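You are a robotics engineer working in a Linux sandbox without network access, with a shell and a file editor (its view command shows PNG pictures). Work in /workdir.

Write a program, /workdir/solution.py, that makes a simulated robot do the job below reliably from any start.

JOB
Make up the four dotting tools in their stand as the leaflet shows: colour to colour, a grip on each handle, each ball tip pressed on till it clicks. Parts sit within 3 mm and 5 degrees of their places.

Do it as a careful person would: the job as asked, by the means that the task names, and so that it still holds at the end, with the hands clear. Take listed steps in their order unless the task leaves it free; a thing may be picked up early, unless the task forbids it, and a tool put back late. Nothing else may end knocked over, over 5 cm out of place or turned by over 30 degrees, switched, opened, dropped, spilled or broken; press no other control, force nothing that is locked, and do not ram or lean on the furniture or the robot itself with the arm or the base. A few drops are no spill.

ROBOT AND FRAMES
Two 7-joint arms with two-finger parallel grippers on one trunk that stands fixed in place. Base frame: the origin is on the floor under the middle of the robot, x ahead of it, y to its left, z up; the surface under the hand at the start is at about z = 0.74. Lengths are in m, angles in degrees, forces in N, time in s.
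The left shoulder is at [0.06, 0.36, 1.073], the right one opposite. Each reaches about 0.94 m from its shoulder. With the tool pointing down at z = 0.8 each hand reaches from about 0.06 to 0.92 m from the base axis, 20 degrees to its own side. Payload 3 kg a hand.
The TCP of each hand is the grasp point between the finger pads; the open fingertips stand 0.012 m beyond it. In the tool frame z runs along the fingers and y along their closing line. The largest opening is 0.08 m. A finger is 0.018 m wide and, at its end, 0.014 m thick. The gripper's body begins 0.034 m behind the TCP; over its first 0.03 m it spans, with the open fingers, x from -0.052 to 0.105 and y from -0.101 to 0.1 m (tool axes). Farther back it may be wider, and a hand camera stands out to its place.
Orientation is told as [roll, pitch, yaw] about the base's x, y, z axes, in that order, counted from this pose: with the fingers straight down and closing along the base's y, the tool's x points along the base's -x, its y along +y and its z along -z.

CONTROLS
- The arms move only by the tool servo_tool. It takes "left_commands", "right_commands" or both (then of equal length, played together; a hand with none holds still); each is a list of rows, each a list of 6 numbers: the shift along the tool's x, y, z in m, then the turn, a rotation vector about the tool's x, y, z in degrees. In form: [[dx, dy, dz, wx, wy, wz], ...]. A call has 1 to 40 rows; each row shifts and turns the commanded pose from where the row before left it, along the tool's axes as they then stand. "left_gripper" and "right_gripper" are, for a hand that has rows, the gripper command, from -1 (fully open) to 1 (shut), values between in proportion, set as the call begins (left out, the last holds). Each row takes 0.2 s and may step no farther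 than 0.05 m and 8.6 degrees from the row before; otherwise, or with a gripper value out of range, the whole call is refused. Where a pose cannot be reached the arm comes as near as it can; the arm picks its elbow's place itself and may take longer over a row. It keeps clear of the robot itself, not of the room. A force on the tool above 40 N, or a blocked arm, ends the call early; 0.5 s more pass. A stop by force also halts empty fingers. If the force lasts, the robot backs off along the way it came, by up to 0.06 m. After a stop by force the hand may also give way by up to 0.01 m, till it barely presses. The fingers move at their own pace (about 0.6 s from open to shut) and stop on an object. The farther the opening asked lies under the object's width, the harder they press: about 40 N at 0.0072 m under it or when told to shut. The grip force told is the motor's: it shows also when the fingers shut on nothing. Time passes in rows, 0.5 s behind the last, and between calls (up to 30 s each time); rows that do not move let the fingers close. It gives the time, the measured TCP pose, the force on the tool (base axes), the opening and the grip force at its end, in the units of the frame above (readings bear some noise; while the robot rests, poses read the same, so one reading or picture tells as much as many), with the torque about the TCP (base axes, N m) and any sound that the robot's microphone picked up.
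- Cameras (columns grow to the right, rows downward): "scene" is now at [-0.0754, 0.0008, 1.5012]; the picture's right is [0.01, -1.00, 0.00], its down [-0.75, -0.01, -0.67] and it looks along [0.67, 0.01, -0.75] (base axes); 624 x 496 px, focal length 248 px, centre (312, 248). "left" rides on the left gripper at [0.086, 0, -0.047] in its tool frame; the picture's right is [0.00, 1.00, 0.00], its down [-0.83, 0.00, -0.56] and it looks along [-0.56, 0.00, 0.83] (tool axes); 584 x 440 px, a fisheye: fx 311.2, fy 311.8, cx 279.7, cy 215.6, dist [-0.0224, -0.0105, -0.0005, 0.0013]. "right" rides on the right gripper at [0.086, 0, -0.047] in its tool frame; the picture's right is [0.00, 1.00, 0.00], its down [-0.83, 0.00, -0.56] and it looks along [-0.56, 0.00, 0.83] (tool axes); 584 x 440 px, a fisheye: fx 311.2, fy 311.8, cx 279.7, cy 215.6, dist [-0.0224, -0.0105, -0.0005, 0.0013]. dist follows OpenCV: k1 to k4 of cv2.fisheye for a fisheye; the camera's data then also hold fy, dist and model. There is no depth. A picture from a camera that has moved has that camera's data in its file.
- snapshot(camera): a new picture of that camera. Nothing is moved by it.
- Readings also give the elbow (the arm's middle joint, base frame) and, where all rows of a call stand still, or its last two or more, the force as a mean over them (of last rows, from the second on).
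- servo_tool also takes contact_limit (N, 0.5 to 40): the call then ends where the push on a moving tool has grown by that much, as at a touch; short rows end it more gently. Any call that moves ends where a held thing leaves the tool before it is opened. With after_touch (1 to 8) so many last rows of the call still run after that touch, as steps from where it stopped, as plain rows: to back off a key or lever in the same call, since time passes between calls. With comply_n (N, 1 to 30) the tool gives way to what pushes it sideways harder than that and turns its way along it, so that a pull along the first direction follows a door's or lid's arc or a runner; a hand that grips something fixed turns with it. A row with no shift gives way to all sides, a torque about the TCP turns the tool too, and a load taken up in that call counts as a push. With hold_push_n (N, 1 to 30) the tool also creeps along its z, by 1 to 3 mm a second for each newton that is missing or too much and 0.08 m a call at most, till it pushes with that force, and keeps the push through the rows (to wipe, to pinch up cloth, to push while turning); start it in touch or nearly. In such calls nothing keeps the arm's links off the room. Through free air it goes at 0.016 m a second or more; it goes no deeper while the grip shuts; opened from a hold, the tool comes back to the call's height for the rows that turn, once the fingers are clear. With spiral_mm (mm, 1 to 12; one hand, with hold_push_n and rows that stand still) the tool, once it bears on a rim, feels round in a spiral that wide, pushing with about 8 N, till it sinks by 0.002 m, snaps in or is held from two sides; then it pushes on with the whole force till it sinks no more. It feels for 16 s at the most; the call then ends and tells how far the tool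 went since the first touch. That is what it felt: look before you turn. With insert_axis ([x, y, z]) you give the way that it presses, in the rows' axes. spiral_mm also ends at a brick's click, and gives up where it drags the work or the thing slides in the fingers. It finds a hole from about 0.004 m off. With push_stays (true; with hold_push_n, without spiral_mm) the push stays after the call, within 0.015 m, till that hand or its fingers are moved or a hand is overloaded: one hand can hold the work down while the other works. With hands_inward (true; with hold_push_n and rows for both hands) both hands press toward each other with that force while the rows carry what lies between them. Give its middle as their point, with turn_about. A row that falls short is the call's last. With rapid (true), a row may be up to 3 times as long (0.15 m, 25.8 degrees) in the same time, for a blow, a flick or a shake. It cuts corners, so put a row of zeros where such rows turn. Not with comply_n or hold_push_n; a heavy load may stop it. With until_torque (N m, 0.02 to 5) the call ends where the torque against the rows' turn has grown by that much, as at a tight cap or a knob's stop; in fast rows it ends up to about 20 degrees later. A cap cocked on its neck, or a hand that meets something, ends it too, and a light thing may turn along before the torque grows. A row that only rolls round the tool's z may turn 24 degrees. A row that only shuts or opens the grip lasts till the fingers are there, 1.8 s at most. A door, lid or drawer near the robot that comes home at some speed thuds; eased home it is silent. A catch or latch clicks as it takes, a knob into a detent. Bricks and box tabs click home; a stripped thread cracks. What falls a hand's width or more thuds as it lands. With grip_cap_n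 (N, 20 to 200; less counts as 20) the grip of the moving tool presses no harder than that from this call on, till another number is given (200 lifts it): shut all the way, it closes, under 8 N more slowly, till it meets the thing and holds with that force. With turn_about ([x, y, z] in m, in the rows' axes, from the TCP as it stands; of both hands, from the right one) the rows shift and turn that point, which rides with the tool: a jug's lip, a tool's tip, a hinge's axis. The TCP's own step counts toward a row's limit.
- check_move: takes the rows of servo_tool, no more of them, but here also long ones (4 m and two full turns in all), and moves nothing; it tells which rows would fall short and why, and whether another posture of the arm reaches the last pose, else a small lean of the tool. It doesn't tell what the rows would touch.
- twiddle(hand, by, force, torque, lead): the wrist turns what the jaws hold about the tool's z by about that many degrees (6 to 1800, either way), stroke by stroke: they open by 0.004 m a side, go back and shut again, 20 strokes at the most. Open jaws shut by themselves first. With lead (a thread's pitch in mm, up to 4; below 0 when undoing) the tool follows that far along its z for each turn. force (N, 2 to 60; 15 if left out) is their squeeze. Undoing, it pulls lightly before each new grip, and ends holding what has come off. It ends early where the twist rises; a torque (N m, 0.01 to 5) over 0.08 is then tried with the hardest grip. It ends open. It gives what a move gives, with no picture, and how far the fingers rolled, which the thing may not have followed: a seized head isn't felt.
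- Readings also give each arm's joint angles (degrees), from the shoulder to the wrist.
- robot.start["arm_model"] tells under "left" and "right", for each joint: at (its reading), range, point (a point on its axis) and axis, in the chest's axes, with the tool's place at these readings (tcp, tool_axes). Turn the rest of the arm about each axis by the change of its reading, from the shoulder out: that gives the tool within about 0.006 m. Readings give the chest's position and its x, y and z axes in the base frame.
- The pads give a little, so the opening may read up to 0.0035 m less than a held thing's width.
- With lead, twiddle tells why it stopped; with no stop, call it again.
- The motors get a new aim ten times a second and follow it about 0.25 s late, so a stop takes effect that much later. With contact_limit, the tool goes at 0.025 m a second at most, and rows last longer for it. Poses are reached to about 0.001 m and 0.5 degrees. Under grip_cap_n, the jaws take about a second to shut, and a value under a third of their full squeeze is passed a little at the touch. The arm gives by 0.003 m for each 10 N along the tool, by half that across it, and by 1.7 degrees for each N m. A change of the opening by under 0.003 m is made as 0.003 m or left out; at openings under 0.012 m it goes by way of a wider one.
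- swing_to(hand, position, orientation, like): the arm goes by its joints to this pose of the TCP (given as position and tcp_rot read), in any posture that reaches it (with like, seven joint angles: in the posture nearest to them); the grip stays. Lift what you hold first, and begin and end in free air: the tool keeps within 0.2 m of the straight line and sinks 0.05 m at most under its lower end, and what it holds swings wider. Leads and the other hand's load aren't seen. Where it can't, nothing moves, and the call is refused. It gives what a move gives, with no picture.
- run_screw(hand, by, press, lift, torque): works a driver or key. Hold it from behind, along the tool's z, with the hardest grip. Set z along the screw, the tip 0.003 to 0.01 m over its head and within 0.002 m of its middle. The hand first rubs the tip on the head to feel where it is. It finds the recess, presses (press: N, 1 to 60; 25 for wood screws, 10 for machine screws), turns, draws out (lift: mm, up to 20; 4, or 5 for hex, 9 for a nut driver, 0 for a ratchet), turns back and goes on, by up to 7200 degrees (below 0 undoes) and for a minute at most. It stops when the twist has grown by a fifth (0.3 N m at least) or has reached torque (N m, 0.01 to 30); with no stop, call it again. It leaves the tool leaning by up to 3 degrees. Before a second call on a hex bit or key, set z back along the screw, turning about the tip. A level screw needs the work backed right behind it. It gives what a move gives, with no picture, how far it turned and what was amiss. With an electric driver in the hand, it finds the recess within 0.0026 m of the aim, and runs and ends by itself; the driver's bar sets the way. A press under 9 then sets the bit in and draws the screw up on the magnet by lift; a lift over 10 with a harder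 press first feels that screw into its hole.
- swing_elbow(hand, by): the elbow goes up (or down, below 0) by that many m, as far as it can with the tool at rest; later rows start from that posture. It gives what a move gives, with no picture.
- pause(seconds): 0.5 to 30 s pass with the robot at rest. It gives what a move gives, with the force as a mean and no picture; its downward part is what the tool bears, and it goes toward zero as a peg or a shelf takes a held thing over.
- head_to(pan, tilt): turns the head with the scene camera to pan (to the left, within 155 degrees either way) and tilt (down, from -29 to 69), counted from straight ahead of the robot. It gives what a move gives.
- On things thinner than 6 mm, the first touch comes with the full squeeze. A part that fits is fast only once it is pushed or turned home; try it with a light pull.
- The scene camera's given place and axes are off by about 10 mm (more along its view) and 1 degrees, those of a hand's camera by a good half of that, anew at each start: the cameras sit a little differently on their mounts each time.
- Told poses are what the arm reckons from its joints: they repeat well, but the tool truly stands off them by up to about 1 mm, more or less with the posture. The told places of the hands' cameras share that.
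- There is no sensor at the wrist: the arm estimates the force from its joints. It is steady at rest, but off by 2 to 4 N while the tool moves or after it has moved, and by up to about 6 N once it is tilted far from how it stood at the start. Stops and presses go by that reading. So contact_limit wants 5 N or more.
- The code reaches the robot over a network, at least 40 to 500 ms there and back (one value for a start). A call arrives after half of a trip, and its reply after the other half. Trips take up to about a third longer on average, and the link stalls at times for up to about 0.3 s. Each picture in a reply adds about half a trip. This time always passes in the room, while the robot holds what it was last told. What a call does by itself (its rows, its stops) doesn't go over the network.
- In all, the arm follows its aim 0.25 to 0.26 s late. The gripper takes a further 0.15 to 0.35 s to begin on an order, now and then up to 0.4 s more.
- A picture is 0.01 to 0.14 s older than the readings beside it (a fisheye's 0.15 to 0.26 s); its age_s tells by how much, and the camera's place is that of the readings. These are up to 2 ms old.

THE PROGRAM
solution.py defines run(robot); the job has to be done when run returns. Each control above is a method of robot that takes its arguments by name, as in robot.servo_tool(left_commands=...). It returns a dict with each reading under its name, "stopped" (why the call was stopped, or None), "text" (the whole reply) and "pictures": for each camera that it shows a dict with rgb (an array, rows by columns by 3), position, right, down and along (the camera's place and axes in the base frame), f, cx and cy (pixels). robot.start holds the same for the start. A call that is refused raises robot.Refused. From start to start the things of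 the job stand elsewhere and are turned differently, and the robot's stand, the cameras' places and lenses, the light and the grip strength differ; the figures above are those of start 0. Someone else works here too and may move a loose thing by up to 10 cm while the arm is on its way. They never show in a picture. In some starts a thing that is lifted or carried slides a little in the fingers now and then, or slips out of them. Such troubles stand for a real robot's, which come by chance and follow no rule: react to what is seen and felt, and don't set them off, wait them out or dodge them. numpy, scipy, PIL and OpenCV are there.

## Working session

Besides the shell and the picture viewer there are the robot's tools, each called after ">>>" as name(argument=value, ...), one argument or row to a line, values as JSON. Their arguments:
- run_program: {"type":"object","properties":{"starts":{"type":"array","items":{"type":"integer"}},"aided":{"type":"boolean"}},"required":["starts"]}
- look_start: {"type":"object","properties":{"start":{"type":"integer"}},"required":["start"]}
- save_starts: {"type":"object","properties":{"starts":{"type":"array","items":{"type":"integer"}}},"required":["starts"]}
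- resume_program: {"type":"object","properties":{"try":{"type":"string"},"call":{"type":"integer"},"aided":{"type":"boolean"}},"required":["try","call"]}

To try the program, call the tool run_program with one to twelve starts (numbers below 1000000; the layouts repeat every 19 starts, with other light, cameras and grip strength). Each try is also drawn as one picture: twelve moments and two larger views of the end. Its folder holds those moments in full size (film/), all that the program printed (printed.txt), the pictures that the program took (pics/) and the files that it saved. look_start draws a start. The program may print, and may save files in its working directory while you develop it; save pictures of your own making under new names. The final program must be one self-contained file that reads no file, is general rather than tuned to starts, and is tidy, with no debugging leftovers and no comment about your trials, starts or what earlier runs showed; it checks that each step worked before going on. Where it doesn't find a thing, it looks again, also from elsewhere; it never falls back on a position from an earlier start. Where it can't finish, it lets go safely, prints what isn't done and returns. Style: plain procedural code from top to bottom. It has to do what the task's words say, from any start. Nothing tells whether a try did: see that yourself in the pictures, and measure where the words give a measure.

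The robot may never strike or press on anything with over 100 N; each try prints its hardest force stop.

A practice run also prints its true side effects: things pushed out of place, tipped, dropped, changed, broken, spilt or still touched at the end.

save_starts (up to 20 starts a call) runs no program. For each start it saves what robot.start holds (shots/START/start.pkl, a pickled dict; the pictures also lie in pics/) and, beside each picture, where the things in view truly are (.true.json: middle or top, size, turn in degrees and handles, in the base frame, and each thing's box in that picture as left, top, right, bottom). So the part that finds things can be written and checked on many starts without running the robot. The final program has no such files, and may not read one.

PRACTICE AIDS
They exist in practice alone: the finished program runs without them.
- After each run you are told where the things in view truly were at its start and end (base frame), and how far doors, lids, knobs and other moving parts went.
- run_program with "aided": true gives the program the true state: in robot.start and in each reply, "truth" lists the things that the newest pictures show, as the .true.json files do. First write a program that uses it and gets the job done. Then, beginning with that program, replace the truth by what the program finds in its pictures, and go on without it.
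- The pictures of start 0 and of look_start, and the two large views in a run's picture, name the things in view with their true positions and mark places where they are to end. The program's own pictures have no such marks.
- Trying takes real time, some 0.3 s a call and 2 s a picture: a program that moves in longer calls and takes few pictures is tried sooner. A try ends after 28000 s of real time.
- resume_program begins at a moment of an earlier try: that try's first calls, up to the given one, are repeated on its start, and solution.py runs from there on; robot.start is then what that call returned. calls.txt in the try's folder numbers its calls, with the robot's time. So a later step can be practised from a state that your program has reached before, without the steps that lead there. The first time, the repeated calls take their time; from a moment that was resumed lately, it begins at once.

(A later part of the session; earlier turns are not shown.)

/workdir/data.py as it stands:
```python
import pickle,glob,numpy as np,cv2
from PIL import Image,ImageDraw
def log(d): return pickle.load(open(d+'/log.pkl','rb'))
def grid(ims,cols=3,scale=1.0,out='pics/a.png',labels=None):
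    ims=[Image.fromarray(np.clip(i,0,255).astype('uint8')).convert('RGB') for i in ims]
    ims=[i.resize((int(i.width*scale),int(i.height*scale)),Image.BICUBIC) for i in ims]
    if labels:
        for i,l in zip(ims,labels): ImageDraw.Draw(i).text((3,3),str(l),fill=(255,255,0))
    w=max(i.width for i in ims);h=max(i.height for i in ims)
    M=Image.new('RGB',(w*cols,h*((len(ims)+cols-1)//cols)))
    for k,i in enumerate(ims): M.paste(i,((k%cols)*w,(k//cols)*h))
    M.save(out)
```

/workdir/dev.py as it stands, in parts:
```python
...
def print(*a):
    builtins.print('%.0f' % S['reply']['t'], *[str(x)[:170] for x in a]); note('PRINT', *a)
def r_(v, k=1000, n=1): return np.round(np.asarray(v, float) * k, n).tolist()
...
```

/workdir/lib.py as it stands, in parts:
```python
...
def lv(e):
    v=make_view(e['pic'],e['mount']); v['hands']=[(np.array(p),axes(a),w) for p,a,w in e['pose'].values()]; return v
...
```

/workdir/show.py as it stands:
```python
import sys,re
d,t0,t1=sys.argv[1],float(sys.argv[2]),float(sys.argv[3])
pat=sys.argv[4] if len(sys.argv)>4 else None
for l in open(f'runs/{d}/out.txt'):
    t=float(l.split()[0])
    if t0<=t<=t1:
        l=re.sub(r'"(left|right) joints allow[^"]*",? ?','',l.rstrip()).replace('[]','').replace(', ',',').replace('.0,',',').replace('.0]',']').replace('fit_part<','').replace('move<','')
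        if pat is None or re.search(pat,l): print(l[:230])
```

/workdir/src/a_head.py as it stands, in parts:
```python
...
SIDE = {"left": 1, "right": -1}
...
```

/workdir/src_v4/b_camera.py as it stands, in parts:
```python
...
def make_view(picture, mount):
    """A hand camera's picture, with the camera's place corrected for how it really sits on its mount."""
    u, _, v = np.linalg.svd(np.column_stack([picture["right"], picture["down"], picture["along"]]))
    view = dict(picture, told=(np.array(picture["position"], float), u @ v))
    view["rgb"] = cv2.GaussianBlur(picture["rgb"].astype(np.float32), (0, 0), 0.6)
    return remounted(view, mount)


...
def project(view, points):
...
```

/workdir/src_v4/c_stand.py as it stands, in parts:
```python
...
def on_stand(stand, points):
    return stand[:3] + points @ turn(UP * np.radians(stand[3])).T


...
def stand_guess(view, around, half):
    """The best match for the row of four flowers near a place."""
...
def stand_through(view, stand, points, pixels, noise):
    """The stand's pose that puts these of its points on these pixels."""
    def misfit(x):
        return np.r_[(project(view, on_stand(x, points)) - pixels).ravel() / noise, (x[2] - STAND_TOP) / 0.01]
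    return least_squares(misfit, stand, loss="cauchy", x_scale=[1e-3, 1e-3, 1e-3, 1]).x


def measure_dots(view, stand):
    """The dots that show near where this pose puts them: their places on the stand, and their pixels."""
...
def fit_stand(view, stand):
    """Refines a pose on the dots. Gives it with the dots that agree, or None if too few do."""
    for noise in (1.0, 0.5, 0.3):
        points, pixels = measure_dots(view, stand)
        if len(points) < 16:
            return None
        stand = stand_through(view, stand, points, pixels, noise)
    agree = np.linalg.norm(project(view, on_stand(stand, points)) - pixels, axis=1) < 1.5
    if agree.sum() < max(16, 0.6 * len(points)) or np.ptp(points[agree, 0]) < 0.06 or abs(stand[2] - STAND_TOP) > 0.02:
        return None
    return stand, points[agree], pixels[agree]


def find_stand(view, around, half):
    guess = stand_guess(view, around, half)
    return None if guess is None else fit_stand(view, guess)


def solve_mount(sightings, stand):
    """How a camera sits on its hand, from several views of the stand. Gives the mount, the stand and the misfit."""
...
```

>>> run_program(
  starts=[191,192,193,197,199,201,202,203,204,205,207,208],
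)

```text
start 191: the program ran to its end; ended at 720 s after 462 calls; force stops 0; side effects: none; picture: runs/021_start191/film.png
truly, at the start (base frame, m): tool stand middle [0.735, 0.035, 0.759], turned -31.0 degrees; red tool handle middle [0.67, 0.369, 0.758], turned 80.0 degrees; grey finger grip middle [0.598, -0.21, 0.76], turned -100.0 degrees; yellow tool handle middle [0.644, 0.221, 0.758], turned 80.0 degrees; grey finger grip middle [0.589, -0.259, 0.76], turned -100.0 degrees; green tool handle middle [0.653, 0.271, 0.758], turned 80.0 degrees; grey finger grip middle [0.581, -0.309, 0.76], turned -100.0 degrees; blue tool handle middle [0.662, 0.32, 0.758], turned 80.0 degrees; grey finger grip middle [0.573, -0.358, 0.76], turned -100.0 degrees; red ball tip middle [0.65, -0.321, 0.763], turned 80.0 degrees; yellow ball tip middle [0.658, -0.271, 0.764], turned 80.0 degrees; green ball tip middle [0.667, -0.222, 0.766], turned 80.0 degrees; blue ball tip middle [0.642, -0.37, 0.768], turned 80.0 degrees; tip tray middle [0.62, -0.29, 0.745], turned -100.0 degrees
truly, at the end (base frame, m): tool stand middle [0.735, 0.035, 0.759], turned -31.0 degrees; red tool handle middle [0.661, 0.087, 0.8], turned 22.0 degrees; grey finger grip middle [0.815, -0.006, 0.827], turned 15.0 degrees; yellow tool handle middle [0.713, 0.056, 0.8], turned 19.0 degrees; grey finger grip middle [0.764, 0.025, 0.827], turned 5.0 degrees; green tool handle middle [0.764, 0.025, 0.8], turned -172.0 degrees; grey finger grip middle [0.712, 0.056, 0.827], turned -22.0 degrees; blue tool handle middle [0.815, -0.006, 0.8], turned -173.0 degrees; grey finger grip middle [0.661, 0.087, 0.827], turned -76.0 degrees; red ball tip middle [0.661, 0.087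, 0.86], turned 98.0 degrees; yellow ball tip middle [0.712, 0.056, 0.861], turned 80.0 degrees; green ball tip middle [0.763, 0.026, 0.863], turned -100.0 degrees; blue ball tip middle [0.815, -0.006, 0.865], turned -39.0 degrees; yellow fabric paint middle [0.61, 0.5, 0.779], turned -60.0 degrees; tip tray middle [0.62, -0.29, 0.745], turned -100.0 degrees; pink fabric paint middle [0.61, 0.565, 0.779], turned -75.0 degrees
329 blue grip: the grip is no longer where it was seen
720 All four tools are made up.

start 192: the program ran to its end; ended at 560 s after 446 calls; force stops 0; side effects: none; picture: runs/021_start192/film.png
truly, at the start (base frame, m): tool stand middle [0.598, -0.055, 0.759], turned -155.0 degrees; red tool handle middle [0.529, 0.303, 0.758], turned 84.0 degrees; grey finger grip middle [0.493, -0.232, 0.76], turned -79.0 degrees; yellow tool handle middle [0.513, 0.154, 0.758], turned 84.0 degrees; grey finger grip middle [0.502, -0.282, 0.76], turned -79.0 degrees; green tool handle middle [0.518, 0.204, 0.758], turned 84.0 degrees; grey finger grip middle [0.512, -0.331, 0.76], turned -79.0 degrees; blue tool handle middle [0.524, 0.253, 0.758], turned 84.0 degrees; grey finger grip middle [0.521, -0.38, 0.76], turned -79.0 degrees; red ball tip middle [0.58, -0.318, 0.763], turned 101.0 degrees; yellow ball tip middle [0.571, -0.268, 0.764], turned 101.0 degrees; green ball tip middle [0.562, -0.219, 0.766], turned 101.0 degrees; blue ball tip middle [0.59, -0.367, 0.768], turned 101.0 degrees; handle tray middle [0.525, 0.227, 0.749], turned -96.0 degrees; tip tray middle [0.541, -0.3, 0.745], turned -79.0 degrees
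truly, at the end (base frame, m): tool stand middle [0.598, -0.055, 0.759], turned -155.0 degrees; red tool handle middle [0.682, -0.023, 0.8], turned 25.0 degrees; grey finger grip middle [0.573, -0.073, 0.827], turned -68.0 degrees; yellow tool handle middle [0.627, -0.048, 0.8], turned 25.0 degrees; grey finger grip middle [0.682, -0.023, 0.827], turned -102.0 degrees; green tool handle middle [0.573, -0.073, 0.8], turned 23.0 degrees; grey finger grip middle [0.627, -0.048, 0.827], turned -19.0 degrees; blue tool handle middle [0.518, -0.098, 0.8], turned 23.0 degrees; grey finger grip middle [0.518, -0.098, 0.827], turned -51.0 degrees; red ball tip middle [0.682, -0.023, 0.86], turned 167.0 degrees; yellow ball tip middle [0.627, -0.048, 0.861], turned 161.0 degrees; green ball tip middle [0.573, -0.073, 0.863], turned 113.0 degrees; blue ball tip middle [0.519, -0.099, 0.865], turned 129.0 degrees; yellow fabric paint middle [0.51, 0.5, 0.779], turned -60.0 degrees; tip tray middle [0.541, -0.3, 0.745], turned -79.0 degrees; pink fabric paint middle [0.51, 0.565, 0.779], turned -75.0 degrees
560 All four tools are made up.

start 193: the program ran to its end; ended at 1005 s after 661 calls; force stops 0; side effects: none; picture: runs/021_start193/film.png
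truly, at the start (base frame, m): tool stand middle [0.868, 0.019, 0.759], turned 94.0 degrees; red tool handle middle [0.7, 0.323, 0.758], turned 93.0 degrees; grey finger grip middle [0.739, -0.199, 0.76], turned -74.0 degrees; yellow tool handle middle [0.709, 0.173, 0.758], turned 93.0 degrees; grey finger grip middle [0.753, -0.247, 0.76], turned -74.0 degrees; green tool handle middle [0.706, 0.223, 0.758], turned 93.0 degrees; grey finger grip middle [0.766, -0.295, 0.76], turned -74.0 degrees; blue tool handle middle [0.703, 0.273, 0.758], turned 93.0 degrees; grey finger grip middle [0.779, -0.343, 0.76], turned -74.0 degrees; red ball tip middle [0.833, -0.276, 0.763], turned 106.0 degrees; yellow ball tip middle [0.82, -0.228, 0.764], turned 106.0 degrees; green ball tip middle [0.807, -0.18, 0.766], turned 106.0 degrees; blue ball tip middle [0.847, -0.325, 0.768], turned 106.0 degrees; handle tray middle [0.709, 0.248, 0.749], turned -87.0 degrees; tip tray middle [0.793, -0.262, 0.745], turned -74.0 degrees
truly, at the end (base frame, m): tool stand middle [0.868, 0.019, 0.759], turned 94.0 degrees; red tool handle middle [0.867, -0.071, 0.8], turned -179.0 degrees; grey finger grip middle [0.86, 0.049, 0.827], turned -15.0 degrees; yellow tool handle middle [0.864, -0.011, 0.8], turned -173.0 degrees; grey finger grip middle [0.856, 0.109, 0.827], turned 149.0 degrees; green tool handle middle [0.86, 0.049, 0.8], turned -29.0 degrees; grey finger grip middle [0.867, -0.071, 0.827], turned 63.0 degrees; blue tool handle middle [0.856, 0.109, 0.8], turned 8.0 degrees; grey finger grip middle [0.864, -0.012, 0.827], turned -45.0 degrees; red ball tip middle [0.867, -0.071, 0.86], turned 171.0 degrees; yellow ball tip middle [0.864, -0.011, 0.861], turned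 151.0 degrees; green ball tip middle [0.86, 0.049, 0.863], turned 148.0 degrees; blue ball tip middle [0.855, 0.109, 0.865], turned -21.0 degrees; yellow fabric paint middle [0.71, 0.5, 0.779], turned -60.0 degrees; fabric paint caddy middle [0.625, 0.57, 0.753], turned -90.0 degrees; pink fabric paint middle [0.71, 0.565, 0.779], turned -75.0 degrees
323 yellow handle: the handle does not go down
478 blue grip: the grip is no longer where it was seen
1005 All four tools are made up.

start 197: the program ran to its end; ended at 601 s after 462 calls; force stops 0; side effects: none; picture: runs/021_start197/film.png
truly, at the start (base frame, m): tool stand middle [0.744, -0.034, 0.759], turned 128.0 degrees; red tool handle middle [0.604, 0.296, 0.758], turned 96.0 degrees; grey finger grip middle [0.644, -0.277, 0.76], turned -95.0 degrees; yellow tool handle middle [0.619, 0.147, 0.758], turned 96.0 degrees; grey finger grip middle [0.64, -0.327, 0.76], turned -95.0 degrees; green tool handle middle [0.614, 0.197, 0.758], turned 96.0 degrees; grey finger grip middle [0.636, -0.377, 0.76], turned -95.0 degrees; blue tool handle middle [0.609, 0.247, 0.758], turned 96.0 degrees; grey finger grip middle [0.632, -0.427, 0.76], turned -95.0 degrees; red ball tip middle [0.706, -0.383, 0.763], turned 85.0 degrees; yellow ball tip middle [0.71, -0.333, 0.764], turned 85.0 degrees; green ball tip middle [0.714, -0.283, 0.766], turned 85.0 degrees; blue ball tip middle [0.702, -0.433, 0.768], turned 85.0 degrees; handle tray middle [0.616, 0.222, 0.749], turned -84.0 degrees; tip tray middle [0.673, -0.355, 0.745], turned -95.0 degrees; yellow fabric paint middle [0.61, 0.45, 0.779], turned -60.0 degrees
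truly, at the end (base frame, m): tool stand middle [0.744, -0.034, 0.759], turned 128.0 degrees; red tool handle middle [0.795, -0.109, 0.8], turned 11.0 degrees; grey finger grip middle [0.795, -0.109, 0.827], turned -118.0 degrees; yellow tool handle middle [0.758, -0.061, 0.8], turned 4.0 degrees; grey finger grip middle [0.758, -0.061, 0.827], turned -125.0 degrees; green tool handle middle [0.721, -0.014, 0.8], turned 7.0 degrees; grey finger grip middle [0.72, -0.014, 0.827], turned -124.0 degrees; blue tool handle middle [0.684, 0.033, 0.8], turned 3.0 degrees; grey finger grip middle [0.684, 0.033, 0.827], turned -30.0 degrees; red ball tip middle [0.795, -0.109, 0.86], turned 73.0 degrees; yellow ball tip middle [0.758, -0.061, 0.861], turned 67.0 degrees; green ball tip middle [0.721, -0.014, 0.863], turned 86.0 degrees; blue ball tip middle [0.684, 0.033, 0.865], turned 163.0 degrees; yellow fabric paint middle [0.61, 0.45, 0.779], turned -60.0 degrees; pink fabric paint middle [0.61, 0.515, 0.779], turned -75.0 degrees; fabric paint caddy middle [0.525, 0.52, 0.753], turned -90.0 degrees
601 All four tools are made up.

start 199: the program ran to its end; ended at 3003 s after 1542 calls; force stops 0; side effects: none; picture: runs/021_start199/film.png
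truly, at the start (base frame, m): tool stand middle [0.725, 0.05, 0.759], turned 176.0 degrees; red tool handle middle [0.645, 0.358, 0.758], turned 121.0 degrees; grey finger grip middle [0.632, -0.18, 0.76], turned -112.0 degrees; yellow tool handle middle [0.723, 0.23, 0.758], turned 121.0 degrees; grey finger grip middle [0.613, -0.226, 0.76], turned -112.0 degrees; green tool handle middle [0.697, 0.273, 0.758], turned 121.0 degrees; grey finger grip middle [0.594, -0.273, 0.76], turned -112.0 degrees; blue tool handle middle [0.671, 0.315, 0.758], turned 121.0 degrees; grey finger grip middle [0.575, -0.319, 0.76], turned -112.0 degrees; red ball tip middle [0.659, -0.299, 0.763], turned 68.0 degrees; yellow ball tip middle [0.678, -0.253, 0.764], turned 68.0 degrees; green ball tip middle [0.697, -0.207, 0.766], turned 68.0 degrees; blue ball tip middle [0.64, -0.346, 0.768], turned 68.0 degrees; tip tray middle [0.636, -0.263, 0.745], turned -112.0 degrees; handle tray middle [0.688, 0.296, 0.749], turned -59.0 degrees
truly, at the end (base frame, m): tool stand middle [0.725, 0.05, 0.759], turned 176.0 degrees; red tool handle middle [0.795, -0.008, 0.774], turned -4.0 degrees; grey finger grip middle [0.635, 0.05, 0.827], turned -93.0 degrees; yellow tool handle middle [0.755, 0.042, 0.8], turned -159.0 degrees; grey finger grip middle [0.754, 0.042, 0.827], turned 76.0 degrees; green tool handle middle [0.694, 0.046, 0.8], turned 22.0 degrees; grey finger grip middle [0.817, 0.008, 0.793], turned 143.0 degrees; blue tool handle middle [0.635, 0.051, 0.8], turned 36.0 degrees; grey finger grip middle [0.694, 0.047, 0.827], turned -89.0 degrees; red ball tip middle [0.669, -0.076, 0.758], turned 167.0 degrees; yellow ball tip middle [0.755, 0.042, 0.861], turned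 -130.0 degrees; green ball tip middle [0.694, 0.046, 0.863], turned 86.0 degrees; blue ball tip middle [0.635, 0.051, 0.865], turned 103.0 degrees; yellow fabric paint middle [0.61, 0.5, 0.779], turned -60.0 degrees; pink fabric paint middle [0.61, 0.565, 0.779], turned -75.0 degrees; fabric paint caddy middle [0.525, 0.57, 0.753], turned -90.0 degrees
639 red tip: the tip does not click
922 red tip: the tip is no longer where it was seen
1027 red tip: the red grip does not show in the stand
1114 red tip: the tip does not click
1317 red tip: the tip is no longer where it was seen
1541 red tip: the tip does not click
1712 red tip: the tip is no longer where it was seen
2074 red tip: the tip does not click
2312 red tip: the tip is no longer where it was seen
2466 red tip: the tip is no longer where it was seen
2594 red tip: the tip is no longer where it was seen
2730 red tip: the tip is no longer where it was seen
2877 red tip: the tip does not click
2960 red tip: the red grip does not show in the stand
3003 Not done: red tip

start 201: the program ran to its end; ended at 820 s after 511 calls; force stops 0; side effects: none; picture: runs/021_start201/film.png
truly, at the start (base frame, m): tool stand middle [0.731, -0.027, 0.759], turned 57.0 degrees; red tool handle middle [0.645, 0.369, 0.758], turned 123.0 degrees; grey finger grip middle [0.629, -0.228, 0.76], turned -113.0 degrees; yellow tool handle middle [0.726, 0.242, 0.758], turned 123.0 degrees; grey finger grip middle [0.61, -0.274, 0.76], turned -113.0 degrees; green tool handle middle [0.699, 0.284, 0.758], turned 123.0 degrees; grey finger grip middle [0.59, -0.32, 0.76], turned -113.0 degrees; blue tool handle middle [0.672, 0.326, 0.758], turned 123.0 degrees; grey finger grip middle [0.571,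 -0.367, 0.76], turned -113.0 degrees; red ball tip middle [0.655, -0.347, 0.763], turned 67.0 degrees; yellow ball tip middle [0.674, -0.301, 0.764], turned 67.0 degrees; green ball tip middle [0.693, -0.255, 0.766], turned 67.0 degrees; blue ball tip middle [0.636, -0.393, 0.768], turned 67.0 degrees; tip tray middle [0.632, -0.311, 0.745], turned -113.0 degrees; handle tray middle [0.69, 0.307, 0.749], turned -57.0 degrees
truly, at the end (base frame, m): tool stand middle [0.731, -0.027, 0.759], turned 57.0 degrees; red tool handle middle [0.677, -0.099, 0.8], turned 17.0 degrees; grey finger grip middle [0.742, 0.002, 0.827], turned 77.0 degrees; yellow tool handle middle [0.71, -0.048, 0.8], turned 16.0 degrees; grey finger grip middle [0.776, 0.052, 0.827], turned 62.0 degrees; green tool handle middle [0.742, 0.002, 0.8], turned 21.0 degrees; grey finger grip middle [0.71, -0.049, 0.827], turned -143.0 degrees; blue tool handle middle [0.776, 0.052, 0.8], turned -167.0 degrees; grey finger grip middle [0.677, -0.099, 0.827], turned -88.0 degrees; red ball tip middle [0.677, -0.099, 0.86], turned 91.0 degrees; yellow ball tip middle [0.71, -0.048, 0.861], turned 77.0 degrees; green ball tip middle [0.742, 0.002, 0.863], turned 79.0 degrees; blue ball tip middle [0.776, 0.052, 0.865], turned -47.0 degrees; yellow fabric paint middle [0.61, 0.5, 0.779], turned -60.0 degrees; tip tray middle [0.632, -0.31, 0.745], turned -112.0 degrees; pink fabric paint middle [0.61, 0.565, 0.779], turned -75.0 degrees
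391 green grip: the right hand was stopped: stopped in row 3 (right hand): the held thing left the tool; the commanded pose is now the measured one
820 All four tools are made up.

start 202: the program ran to its end; ended at 849 s after 460 calls; force stops 0; side effects: none; picture: runs/021_start202/film.png
truly, at the start (base frame, m): tool stand middle [0.622, 0.028, 0.759], turned 155.0 degrees; red tool handle middle [0.506, 0.364, 0.758], turned 112.0 degrees; grey finger grip middle [0.497, -0.238, 0.76], turned -70.0 degrees; yellow tool handle middle [0.563, 0.225, 0.758], turned 112.0 degrees; grey finger grip middle [0.514, -0.285, 0.76], turned -70.0 degrees; green tool handle middle [0.544, 0.272, 0.758], turned 112.0 degrees; grey finger grip middle [0.531, -0.332, 0.76], turned -70.0 degrees; blue tool handle middle [0.525, 0.318, 0.758], turned 112.0 degrees; grey finger grip middle [0.549, -0.379, 0.76], turned -70.0 degrees; red ball tip middle [0.597, -0.308, 0.763], turned 110.0 degrees; yellow ball tip middle [0.58, -0.261, 0.764], turned 110.0 degrees; green ball tip middle [0.563, -0.214, 0.766], turned 110.0 degrees; blue ball tip middle [0.614, -0.355, 0.768], turned 110.0 degrees; tip tray middle [0.556, -0.297, 0.745], turned -70.0 degrees; handle tray middle [0.539, 0.296, 0.749], turned -68.0 degrees; leaflet middle [0.887, -0.014, 0.873], turned -87.0 degrees
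truly, at the end (base frame, m): tool stand middle [0.622, 0.028, 0.759], turned 155.0 degrees; red tool handle middle [0.701, -0.015, 0.8], turned 24.0 degrees; grey finger grip middle [0.592, 0.035, 0.827], turned -56.0 degrees; yellow tool handle middle [0.646, 0.01, 0.8], turned 22.0 degrees; grey finger grip middle [0.646, 0.01, 0.827], turned -56.0 degrees; green tool handle middle [0.592, 0.035, 0.8], turned 30.0 degrees; grey finger grip middle [0.701, -0.015, 0.827], turned -22.0 degrees; blue tool handle middle [0.537, 0.06, 0.8], turned 30.0 degrees; grey finger grip middle [0.537, 0.06, 0.827], turned -39.0 degrees; red ball tip middle [0.701, -0.015, 0.86], turned 165.0 degrees; yellow ball tip middle [0.646, 0.01, 0.861], turned 159.0 degrees; green ball tip middle [0.591, 0.035, 0.863], turned 131.0 degrees; blue ball tip middle [0.537, 0.06, 0.865], turned 141.0 degrees; yellow fabric paint middle [0.51, 0.5, 0.779], turned -60.0 degrees; handle tray middle [0.538, 0.299, 0.749], turned -68.0 degrees; tip tray middle [0.556, -0.296, 0.745], turned -69.0 degrees
403 red grip: the grip is no longer where it was seen
849 All four tools are made up.

start 203: the program ran to its end; ended at 1153 s after 702 calls; force stops 0; side effects: none; picture: runs/021_start203/film.png
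truly, at the start (base frame, m): tool stand middle [0.787, -0.025, 0.759], turned 105.0 degrees; red tool handle middle [0.579, 0.322, 0.758], turned 112.0 degrees; grey finger grip middle [0.633, -0.225, 0.76], turned -103.0 degrees; yellow tool handle middle [0.635, 0.183, 0.758], turned 112.0 degrees; grey finger grip middle [0.622, -0.274, 0.76], turned -103.0 degrees; green tool handle middle [0.617, 0.229, 0.758], turned 112.0 degrees; grey finger grip middle [0.611, -0.323, 0.76], turned -103.0 degrees; blue tool handle middle [0.598, 0.275, 0.758], turned 112.0 degrees; grey finger grip middle [0.6, -0.372, 0.76], turned -103.0 degrees; red ball tip middle [0.679, -0.338, 0.763], turned 77.0 degrees; yellow ball tip middle [0.69, -0.29, 0.764], turned 77.0 degrees; green ball tip middle [0.701, -0.241, 0.766], turned 77.0 degrees; blue ball tip middle [0.669, -0.387, 0.768], turned 77.0 degrees; handle tray middle [0.611, 0.253, 0.749], turned -68.0 degrees; tip tray middle [0.651, -0.306, 0.745], turned -103.0 degrees
truly, at the end (base frame, m): tool stand middle [0.787, -0.025, 0.759], turned 105.0 degrees; red tool handle middle [0.804, -0.114, 0.8], turned 144.0 degrees; grey finger grip middle [0.774, 0.003, 0.827], turned 63.0 degrees; yellow tool handle middle [0.789, -0.056, 0.8], turned 171.0 degrees; grey finger grip middle [0.758, 0.061, 0.827], turned 67.0 degrees; green tool handle middle [0.774, 0.002, 0.8], turned -157.0 degrees; grey finger grip middle [0.789, -0.055, 0.827], turned 136.0 degrees; blue tool handle middle [0.758, 0.061, 0.8], turned -153.0 degrees; grey finger grip middle [0.804, -0.114, 0.827], turned 29.0 degrees; red ball tip middle [0.804, -0.114, 0.86], turned 59.0 degrees; yellow ball tip middle [0.79, -0.057, 0.862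], turned -157.0 degrees; green ball tip middle [0.774, 0.002, 0.863], turned -89.0 degrees; blue ball tip middle [0.758, 0.061, 0.865], turned 151.0 degrees; yellow fabric paint middle [0.61, 0.5, 0.779], turned -60.0 degrees; tip tray middle [0.651, -0.306, 0.745], turned -103.0 degrees; pink fabric paint middle [0.61, 0.565, 0.779], turned -75.0 degrees
60 blue handle: the fingers missed the handle
467 red grip: the grip is not between the fingers
616 blue tip: the tip does not click
672 blue tip: the right hand was stopped: stopped in row 4 (right hand): the held thing left the tool; the commanded pose is now the measured one
875 green tip: the tip does not click
1153 All four tools are made up.

start 204: the program ran to its end; ended at 886 s after 457 calls; force stops 0; side effects: none; picture: runs/021_start204/film.png
truly, at the start (base frame, m): tool stand middle [0.716, 0.003, 0.759], turned 166.0 degrees; red tool handle middle [0.724, 0.373, 0.758], turned 107.0 degrees; grey finger grip middle [0.61, -0.172, 0.76], turned -78.0 degrees; yellow tool handle middle [0.767, 0.229, 0.758], turned 107.0 degrees; grey finger grip middle [0.62, -0.221, 0.76], turned -78.0 degrees; green tool handle middle [0.753, 0.277, 0.758], turned 106.0 degrees; grey finger grip middle [0.631, -0.27, 0.76], turned -78.0 degrees; blue tool handle middle [0.739, 0.325, 0.758], turned 106.0 degrees; grey finger grip middle [0.641, -0.319, 0.76], turned -78.0 degrees; red ball tip middle [0.699, -0.255, 0.763], turned 102.0 degrees; yellow ball tip middle [0.689, -0.206, 0.764], turned 102.0 degrees; green ball tip middle [0.678, -0.157, 0.766], turned 102.0 degrees; blue ball tip middle [0.71, -0.304, 0.768], turned 102.0 degrees; tip tray middle [0.66, -0.238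, 0.745], turned -78.0 degrees; handle tray middle [0.75, 0.302, 0.749], turned -73.0 degrees; yellow fabric paint middle [0.61, 0.5, 0.779], turned -60.0 degrees
truly, at the end (base frame, m): tool stand middle [0.717, 0.001, 0.759], turned 165.0 degrees; red tool handle middle [0.802, -0.027, 0.8], turned 167.0 degrees; grey finger grip middle [0.628, 0.019, 0.827], turned -54.0 degrees; yellow tool handle middle [0.744, -0.012, 0.8], turned 15.0 degrees; grey finger grip middle [0.686, 0.003, 0.827], turned -101.0 degrees; green tool handle middle [0.686, 0.003, 0.8], turned 24.0 degrees; grey finger grip middle [0.803, -0.027, 0.827], turned 150.0 degrees; blue tool handle middle [0.628, 0.018, 0.8], turned 27.0 degrees; grey finger grip middle [0.744, -0.012, 0.827], turned -59.0 degrees; red ball tip middle [0.802, -0.028, 0.86], turned -162.0 degrees; yellow ball tip middle [0.744, -0.012, 0.861], turned 72.0 degrees; green ball tip middle [0.686, 0.003, 0.863], turned 114.0 degrees; blue ball tip middle [0.628, 0.018, 0.865], turned 132.0 degrees; yellow fabric paint middle [0.61, 0.5, 0.779], turned -60.0 degrees; pink fabric paint middle [0.61, 0.565, 0.779], turned -75.0 degrees; fabric paint caddy middle [0.525, 0.57, 0.753], turned -90.0 degrees
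577 blue grip: the grip is no longer where it was seen
886 All four tools are made up.

start 205: the program ran to its end; ended at 761 s after 447 calls; force stops 0; side effects: none; picture: runs/021_start205/film.png
truly, at the start (base frame, m): tool stand middle [0.701, 0.056, 0.759], turned 22.0 degrees; red tool handle middle [0.628, 0.372, 0.758], turned 77.0 degrees; grey finger grip middle [0.6, -0.178, 0.76], turned -68.0 degrees; yellow tool handle middle [0.594, 0.226, 0.758], turned 77.0 degrees; grey finger grip middle [0.618, -0.224, 0.76], turned -68.0 degrees; green tool handle middle [0.606, 0.275, 0.758], turned 77.0 degrees; grey finger grip middle [0.636, -0.271, 0.76], turned -68.0 degrees; blue tool handle middle [0.617, 0.324, 0.758], turned 77.0 degrees; grey finger grip middle [0.655, -0.317, 0.76], turned -68.0 degrees; red ball tip middle [0.701, -0.245, 0.763], turned 112.0 degrees; yellow ball tip middle [0.683, -0.199, 0.764], turned 112.0 degrees; green ball tip middle [0.665, -0.152, 0.766], turned 112.0 degrees; blue ball tip middle [0.72, -0.292, 0.768], turned 112.0 degrees; handle tray middle [0.616, 0.298, 0.749], turned -103.0 degrees; tip tray middle [0.66, -0.235, 0.745], turned -68.0 degrees; yellow fabric paint middle [0.61, 0.5, 0.779], turned -60.0 degrees
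truly, at the end (base frame, m): tool stand middle [0.701, 0.056, 0.759], turned 22.0 degrees; red tool handle middle [0.615, 0.028, 0.8], turned 29.0 degrees; grey finger grip middle [0.615, 0.028, 0.827], turned -50.0 degrees; yellow tool handle middle [0.671, 0.05, 0.8], turned 27.0 degrees; grey finger grip middle [0.671, 0.05, 0.827], turned -14.0 degrees; green tool handle middle [0.726, 0.073, 0.8], turned -173.0 degrees; grey finger grip middle [0.783, 0.094, 0.827], turned -39.0 degrees; blue tool handle middle [0.782, 0.095, 0.8], turned -162.0 degrees; grey finger grip middle [0.726, 0.072, 0.827], turned 113.0 degrees; red ball tip middle [0.615, 0.028, 0.86], turned 135.0 degrees; yellow ball tip middle [0.671, 0.05, 0.861], turned 166.0 degrees; green ball tip middle [0.726, 0.073, 0.863], turned -108.0 degrees; blue ball tip middle [0.782, 0.094, 0.865], turned -7.0 degrees; yellow fabric paint middle [0.61, 0.5, 0.779], turned -60.0 degrees; handle tray middle [0.617, 0.303, 0.749], turned -104.0 degrees; pink fabric paint middle [0.61, 0.565, 0.779], turned -75.0 degrees
761 All four tools are made up.

start 207: the program ran to its end; ended at 664 s after 453 calls; force stops 0; side effects: none; picture: runs/021_start207/film.png
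truly, at the start (base frame, m): tool stand middle [0.744, 0.016, 0.759], turned 44.0 degrees; red tool handle middle [0.667, 0.381, 0.758], turned 96.0 degrees; grey finger grip middle [0.707, -0.223, 0.76], turned -103.0 degrees; yellow tool handle middle [0.682, 0.232, 0.758], turned 96.0 degrees; grey finger grip middle [0.695, -0.272, 0.76], turned -103.0 degrees; green tool handle middle [0.677, 0.282, 0.758], turned 96.0 degrees; grey finger grip middle [0.684, -0.32, 0.76], turned -103.0 degrees; blue tool handle middle [0.672, 0.331, 0.758], turned 96.0 degrees; grey finger grip middle [0.673, -0.369, 0.76], turned -103.0 degrees; red ball tip middle [0.752, -0.336, 0.763], turned 77.0 degrees; yellow ball tip middle [0.764, -0.288, 0.764], turned 77.0 degrees; green ball tip middle [0.775, -0.239, 0.766], turned 77.0 degrees; blue ball tip middle [0.741, -0.385, 0.768], turned 77.0 degrees; handle tray middle [0.679, 0.306, 0.749], turned -84.0 degrees; tip tray middle [0.724, -0.304, 0.745], turned -103.0 degrees
truly, at the end (base frame, m): tool stand middle [0.744, 0.016, 0.759], turned 44.0 degrees; red tool handle middle [0.676, -0.042, 0.8], turned 33.0 degrees; grey finger grip middle [0.719, 0.0, 0.827], turned -85.0 degrees; yellow tool handle middle [0.719, 0.0, 0.8], turned 17.0 degrees; grey finger grip middle [0.804, 0.084, 0.827], turned 23.0 degrees; green tool handle middle [0.761, 0.042, 0.8], turned 164.0 degrees; grey finger grip middle [0.761, 0.041, 0.827], turned 5.0 degrees; blue tool handle middle [0.804, 0.084, 0.8], turned -165.0 degrees; grey finger grip middle [0.676, -0.042, 0.827], turned -73.0 degrees; red ball tip middle [0.676, -0.042, 0.86], turned 108.0 degrees; yellow ball tip middle [0.719, 0.0, 0.861], turned 82.0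 degrees; green ball tip middle [0.761, 0.041, 0.863], turned -133.0 degrees; blue ball tip middle [0.804, 0.083, 0.865], turned 91.0 degrees; yellow fabric paint middle [0.66, 0.5, 0.779], turned -60.0 degrees; fabric paint caddy middle [0.575, 0.57, 0.753], turned -90.0 degrees; handle tray middle [0.679, 0.304, 0.749], turned -84.0 degrees
664 All four tools are made up.

start 208: the program ran to its end; ended at 125 s after 93 calls; force stops 0; side effects: none; picture: runs/021_start208/film.png
truly, at the start (base frame, m): tool stand middle [0.752, 0.019, 0.759], turned -27.0 degrees; red tool handle middle [0.79, 0.369, 0.758], turned 98.0 degrees; grey finger grip middle [0.63, -0.214, 0.76], turned -60.0 degrees; yellow tool handle middle [0.81, 0.22, 0.758], turned 98.0 degrees; grey finger grip middle [0.655, -0.257, 0.76], turned -60.0 degrees; green tool handle middle [0.803, 0.269, 0.758], turned 98.0 degrees; grey finger grip middle [0.679, -0.3, 0.76], turned -60.0 degrees; blue tool handle middle [0.797, 0.319, 0.758], turned 98.0 degrees; grey finger grip middle [0.704, -0.344, 0.76], turned -60.0 degrees; red ball tip middle [0.74, -0.266, 0.763], turned 120.0 degrees; yellow ball tip middle [0.715, -0.222, 0.764], turned 120.0 degrees; green ball tip middle [0.691, -0.179, 0.766], turned 120.0 degrees; blue ball tip middle [0.765, -0.309, 0.768], turned 120.0 degrees; tip tray middle [0.697, -0.261, 0.745], turned -60.0 degrees
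truly, at the end (base frame, m): tool stand middle [0.752, 0.019, 0.759], turned -27.0 degrees; red tool handle middle [0.79, 0.369, 0.758], turned 98.0 degrees; grey finger grip middle [0.63, -0.214, 0.76], turned -60.0 degrees; yellow tool handle middle [0.81, 0.22, 0.758], turned 98.0 degrees; grey finger grip middle [0.655, -0.257, 0.76], turned -60.0 degrees; green tool handle middle [0.803, 0.269, 0.758], turned 98.0 degrees; grey finger grip middle [0.679, -0.3, 0.76], turned -60.0 degrees; blue tool handle middle [0.797, 0.319, 0.758], turned 98.0 degrees; grey finger grip middle [0.704, -0.344, 0.76], turned -60.0 degrees; red ball tip middle [0.74, -0.266, 0.763], turned 120.0 degrees; yellow ball tip middle [0.715, -0.222, 0.764], turned 120.0 degrees; green ball tip middle [0.691, -0.179, 0.766], turned 120.0 degrees; blue ball tip middle [0.765, -0.309, 0.768], turned 120.0 degrees; yellow fabric paint middle [0.66, 0.5, 0.779], turned -60.0 degrees; fabric paint caddy middle [0.575, 0.57, 0.753], turned -90.0 degrees; pink fabric paint middle [0.66, 0.565, 0.779], turned -75.0 degrees
114 Stopped: the stand is not to be found
125 Not done: red handle, red grip, red tip, yellow handle, yellow grip, yellow tip, green handle, green grip, green tip, blue handle, blue grip, blue tip
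```

```bash
cd /workdir; python3 show.py 021_start208 0 60 'PIC|FIT_STAND|SOLVE|PRINT' | head -30; python3 - <<'E'
from lib import *
L=log('runs/021_start208')
grid([e['pic']['rgb'] for e in L[:6]],3,0.9,labels=['%d %s'%(i,e['tag'][:20]) for i,e in enumerate(L[:6])])
E
```

```text
   7.1 PIC 0 left lookouts<search_stand<run<run
   8.9 PIC 1 left lookouts<search_stand<run<run
  10.9 PIC 2 left view_stand_from<search_stand<run<run
  10.9 FIT_STAND None
  12.3 PIC 3 left view_stand_from<search_stand<run<run
  12.3 FIT_STAND None
  15.2 PIC 4 left lookouts<search_stand<run<run
  17.0 PIC 5 left lookouts<search_stand<run<run
  19.0 PIC 6 left view_stand_from<search_stand<run<run
  19.0 FIT_STAND None
  20.4 PIC 7 left view_stand_from<search_stand<run<run
  20.4 FIT_STAND None
  23.8 PIC 8 left lookouts<search_stand<run<run
  25.6 PIC 9 left lookouts<search_stand<run<run
  28.1 PIC 10 left view_stand_from<search_stand<run<run
  28.1 FIT_STAND None
  29.6 PIC 11 left view_stand_from<search_stand<run<run
  29.6 FIT_STAND None
  36.8 PIC 12 right lookouts<search_stand<run<run
  38.4 PIC 13 right lookouts<search_stand<run<run
  45.4 PIC 14 left view_stand_from<search_stand<run<run
  45.4 FIT_STAND None
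  47.0 PIC 15 left view_stand_from<search_stand<run<run
  47.0 FIT_STAND None
  53.9 PIC 16 right lookouts<search_stand<run<run
  55.7 PIC 17 right lookouts<search_stand<run<run
```

View /workdir/pics/a.png

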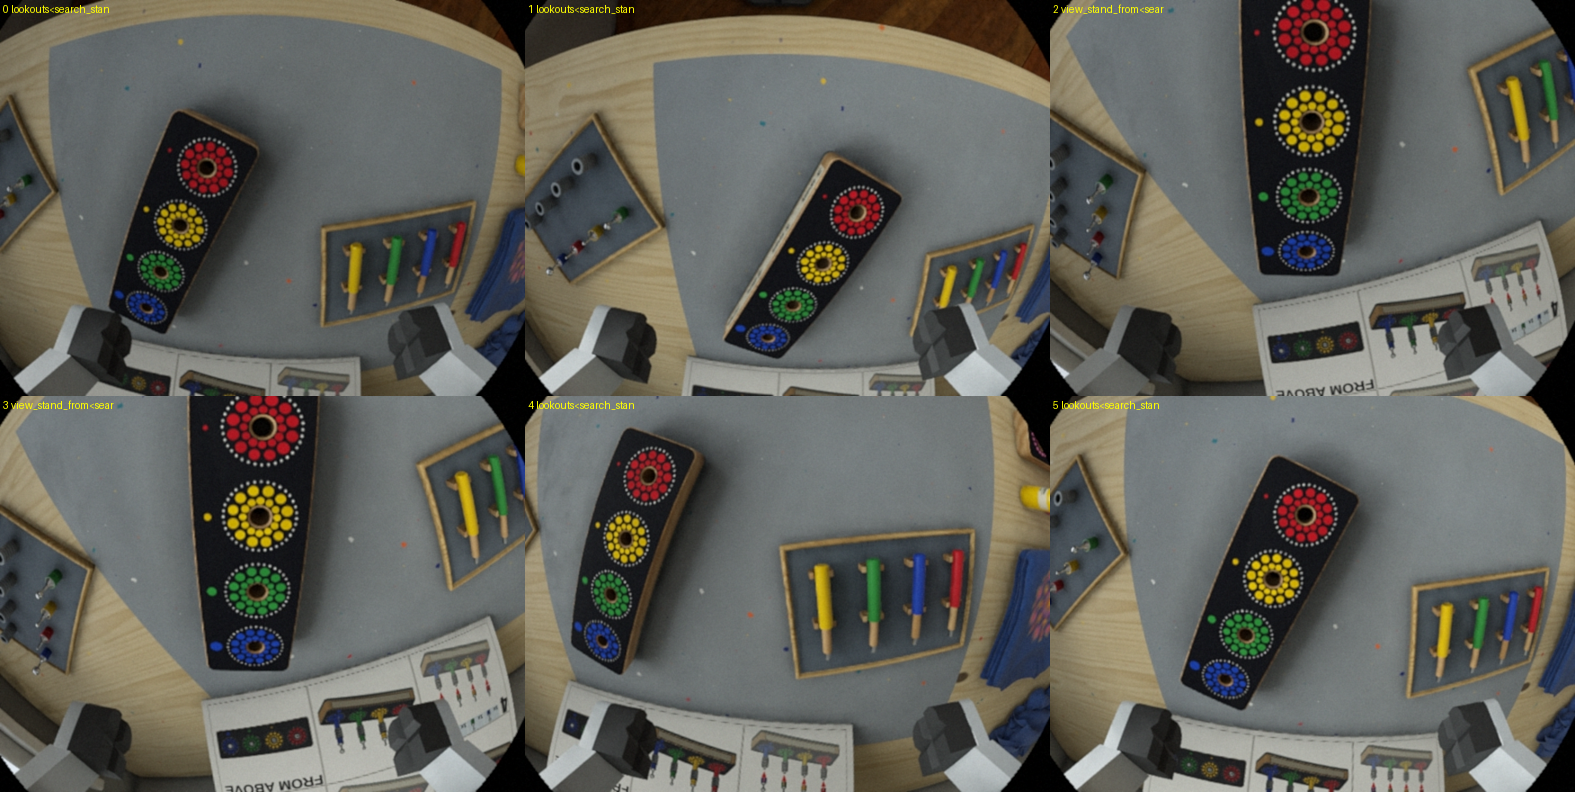

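```bash
cd /workdir; cat > t39.py <<'E'
from lib import *
L=log('runs/021_start208')
for i in (0,1,2,3,6,7):
    v=lv(L[i]);g=stand_guess(v,np.array([0.75,0.02]),0.15);print(i,g*[1000,1000,1000,1])
    st=g
    for noise in (1.0,0.5,0.3):
        P,px=measure_dots(v,st);st=stand_through(v,st,P,px,noise);err=np.linalg.norm(project(v,on_stand(st,P))-px,axis=1)
        print('  ',len(P),st*[1000,1000,1000,1],(err<1.5).sum(),np.median(err))
E
python3 t39.py; grep -h SOLVE_MOUNT runs/0{11,13,21}*/out.txt | awk '{print $3,$4,$5,$6,$7,$8}' | tr -d '[],' | python3 -c "
import sys,numpy as np
a=np.loadtxt(sys.stdin);print(len(a),a.std(0).round(2),a.min(0),a.max(0))"
```

```text
0 [745.03  24.79 803.86 332.85]
   88 [744.88  24.67 803.94 332.81] 88 0.20087917654141652
   88 [744.9   24.66 803.9  332.81] 88 0.20294290970288253
   88 [744.91  24.65 803.86 332.8 ] 88 0.2032474565969432
1 [745.23  25.29 803.97 332.86]
   84 [744.98  25.05 804.03 332.76] 84 0.19076257871467384
   84 [745.01  25.06 803.99 332.76] 84 0.19479237858274076
   83 [745.03  25.07 803.97 332.76] 83 0.18616091705851878
2 [741.46  31.9  800.85 332.84]
   94 [741.34  31.8  801.04 332.82] 94 0.19767530237005954
   94 [741.35  31.8  801.04 332.82] 94 0.19566880458847272
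   94 [741.35  31.79 801.03 332.82] 94 0.19558038770237335
3 [741.42  31.93 800.29 332.79]
   94 [741.19  31.85 800.5  332.79] 94 0.19115494951737505
   94 [741.19  31.85 800.5  332.79] 94 0.18948847155031873
   94 [741.2   31.86 800.49 332.79] 94 0.1898370590598045
6 [741.41  32.01 800.35 332.83]
   94 [741.15  31.95 800.66 332.83] 94 0.19011270454984847
   94 [741.16  31.94 800.66 332.83] 94 0.19007112797442655
   94 [741.16  31.94 800.65 332.83] 94 0.18992263394758063
7 [741.49  31.97 800.26 332.83]
   92 [741.23  31.97 800.53 332.81] 92 0.19474914761832926
   92 [741.23  31.97 800.52 332.81] 92 0.19287159467020476
   92 [741.24  31.97 800.5  332.81] 92 0.19132335211413648
70 [3.54 2.82 6.55 0.34 0.36 0.38] [-10.1   -5.9  -14.2   -1.07  -1.02  -0.79] [ 9.2   5.8  15.7   0.58  1.01  1.01]
```

```bash
cd /workdir; sed -i 's/abs(stand\[2\] - STAND_TOP) > 0.02:/abs(stand[2] - STAND_TOP) > 0.045:/' src/c_stand.py; cat > t40.py <<'E'
from lib import *
rng=np.random.default_rng(0)
for d in sorted(glob.glob('runs/021*'))[:8]:
    L=log(d)
    for hand in SIDE:
        C=[e for e in L if 'calibrate' in e['tag'] and e['hand']==hand][:4]
        m=[e for e in L if e['hand']==hand][-1]['mount'];st=L[-1]['stand']
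        for dz in (-0.035,0.035):
            err=np.r_[rng.normal(0,0.006,2),dz,rng.normal(0,0.01,3)];sg=[];ok=[]
            for e in C:
                v=make_view(e['pic'],m+err);v['told']=(v['position'],v['frame'])
                f=find_stand(v,st,0.25);ok.append(int(bool(f)))
                if f: sg.append((v,f[1],f[2]))
            r=solve_mount(sg,st) if sg else None
            print(d[5:],hand,dz,ok,r and ((r[0]+err)[:3]*1000,(r[1]-st)*[1e3,1e3,1e3,1],round(r[2],2)))
E
time python3 t40.py
```

```text
021_start191 left -0.035 [1, 1, 1, 1] (array([-0.23, -0.02, -0.05]), array([ 0.79,  1.82, -1.07, -0.08]), np.float64(0.14))
021_start191 left 0.035 [1, 1, 1, 1] (array([ 0.05, -0.1 ,  0.04]), array([ 0.79,  1.82, -1.15, -0.08]), np.float64(0.14))
021_start191 right -0.035 [0, 0, 1, 1] (array([ 0.3 , -0.51, -0.04]), array([ 0.34,  0.39, -1.05,  0.18]), np.float64(0.11))
021_start191 right 0.035 [1, 1, 1, 1] (array([ 0.37, -0.1 ,  0.08]), array([ 0.65,  0.16, -1.14, -0.17]), np.float64(0.13))
021_start192 left -0.035 [0, 0, 0, 1] (array([ -0.72, -10.63,  -7.44]), array([-10.92,  -5.17,   0.01,  -0.45]), np.float64(0.1))
021_start192 left 0.035 [1, 1, 1, 1] (array([-0.52,  0.18,  0.09]), array([ 0.33,  0.8 , -0.11, -0.08]), np.float64(0.16))
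021_start192 right -0.035 [1, 1, 1, 1] (array([-0.82, -0.21,  0.09]), array([ 0.03,  0.1 ,  0.03, -0.04]), np.float64(0.14))
021_start192 right 0.035 [1, 1, 1, 1] (array([0.92, 0.26, 0.02]), array([ 0.03,  0.1 , -0.06, -0.04]), np.float64(0.14))
021_start193 left -0.035 [1, 1, 0, 1] (array([-5.51,  9.76, -6.74]), array([8.1 , 7.94, 0.4 , 3.78]), np.float64(0.36))
021_start193 left 0.035 [1, 0, 1, 1] (array([ 0.44, -0.26,  0.05]), array([-0.13, -0.65,  0.34,  0.22]), np.float64(0.1))
021_start193 right -0.035 [1, 1, 1, 1] (array([-0.29,  0.1 , -0.07]), array([ 0.53, -0.83,  0.42, -0.13]), np.float64(0.16))
021_start193 right 0.035 [1, 1, 1, 1] (array([-0.38, -0.35,  0.1 ]), array([ 0.53, -0.83,  0.34, -0.13]), np.float64(0.16))
021_start197 left -0.035 [1, 1, 1, 1] (array([ 0.23,  0.2 , -0.08]), array([-0.04,  0.66, -0.14, -0.26]), np.float64(0.14))
021_start197 left 0.035 [1, 1, 1, 1] (array([ 0.4 , -0.04,  0.06]), array([-0.04,  0.66, -0.22, -0.26]), np.float64(0.15))
021_start197 right -0.035 [1, 1, 1, 1] (array([ 0.3 ,  0.01, -0.06]), array([ 0.42,  0.25, -0.18, -0.06]), np.float64(0.18))
021_start197 right 0.035 [1, 1, 1, 1] (array([-0.05, -0.11,  0.  ]), array([ 0.42,  0.25, -0.28, -0.06]), np.float64(0.18))
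021_start199 left -0.035 [1, 1, 1, 1] (array([ 0.68, -0.36,  0.01]), array([0.7 , 0.14, 0.66, 0.  ]), np.float64(0.13))
021_start199 left 0.035 [1, 1, 1, 1] (array([-0.66, -0.16,  0.12]), array([0.7 , 0.14, 0.57, 0.  ]), np.float64(0.13))
021_start199 right -0.035 [1, 0, 0, 1] (array([ 0.6 , -0.6 ,  0.12]), array([ 1.47, -0.05,  0.63, -0.27]), np.float64(0.11))
021_start199 right 0.035 [1, 1, 0, 1] (array([ 0.09, -0.24,  0.22]), array([ 1.36,  0.04,  0.51, -0.14]), np.float64(0.16))
021_start201 left -0.035 [1, 1, 1, 1] (array([ 0.19,  0.25, -0.  ]), array([-0.24,  0.2 ,  0.28,  0.15]), np.float64(0.12))
021_start201 left 0.035 [1, 1, 1, 1] (array([-0.63, -0.51, -0.16]), array([-0.24,  0.2 ,  0.18,  0.15]), np.float64(0.12))
021_start201 right -0.035 [1, 1, 1, 1] (array([-0.02, -0.03, -0.04]), array([-0.28, -0.04,  0.26, -0.02]), np.float64(0.14))
021_start201 right 0.035 [1, 1, 1, 1] (array([ 0.12, -0.32,  0.12]), array([-0.28, -0.04,  0.18, -0.02]), np.float64(0.14))
021_start202 left -0.035 [1, 1, 1, 1] (array([0.18, 0.34, 0.02]), array([ 1.  ,  0.15, -0.49, -0.13]), np.float64(0.1))
021_start202 left 0.035 [0, 1, 0, 1] (array([-0.68, -0.62, -0.13]), array([ 0.9 , -0.21, -0.6 ,  0.25]), np.float64(0.1))
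021_start202 right -0.035 [1, 1, 1, 1] (array([-0.65, -0.05,  0.06]), array([ 0.04,  0.13, -0.51, -0.09]), np.float64(0.13))
021_start202 right 0.035 [1, 1, 1, 1] (array([-0.8 , -0.14,  0.22]), array([ 0.04,  0.13, -0.59, -0.09]), np.float64(0.13))
021_start203 left -0.035 [1, 1, 1, 1] (array([-0.03,  0.21, -0.04]), array([-0.33, -0.73, -0.52,  0.05]), np.float64(0.15))
021_start203 left 0.035 [0, 0, 0, 1] (array([-2.39,  7.43,  7.12]), array([11.3 ,  2.28, -0.66, -0.78]), np.float64(0.1))
021_start203 right -0.035 [1, 1, 1, 1] (array([ 0.32, -0.38, -0.08]), array([ 0.06, -0.31, -0.54, -0.09]), np.float64(0.15))
021_start203 right 0.035 [1, 1, 1, 1] (array([-0.53,  0.24, -0.11]), array([ 0.05, -0.31, -0.63, -0.09]), np.float64(0.15))
real	0m25.458s
user	0m23.009s
sys	0m0.856s
```

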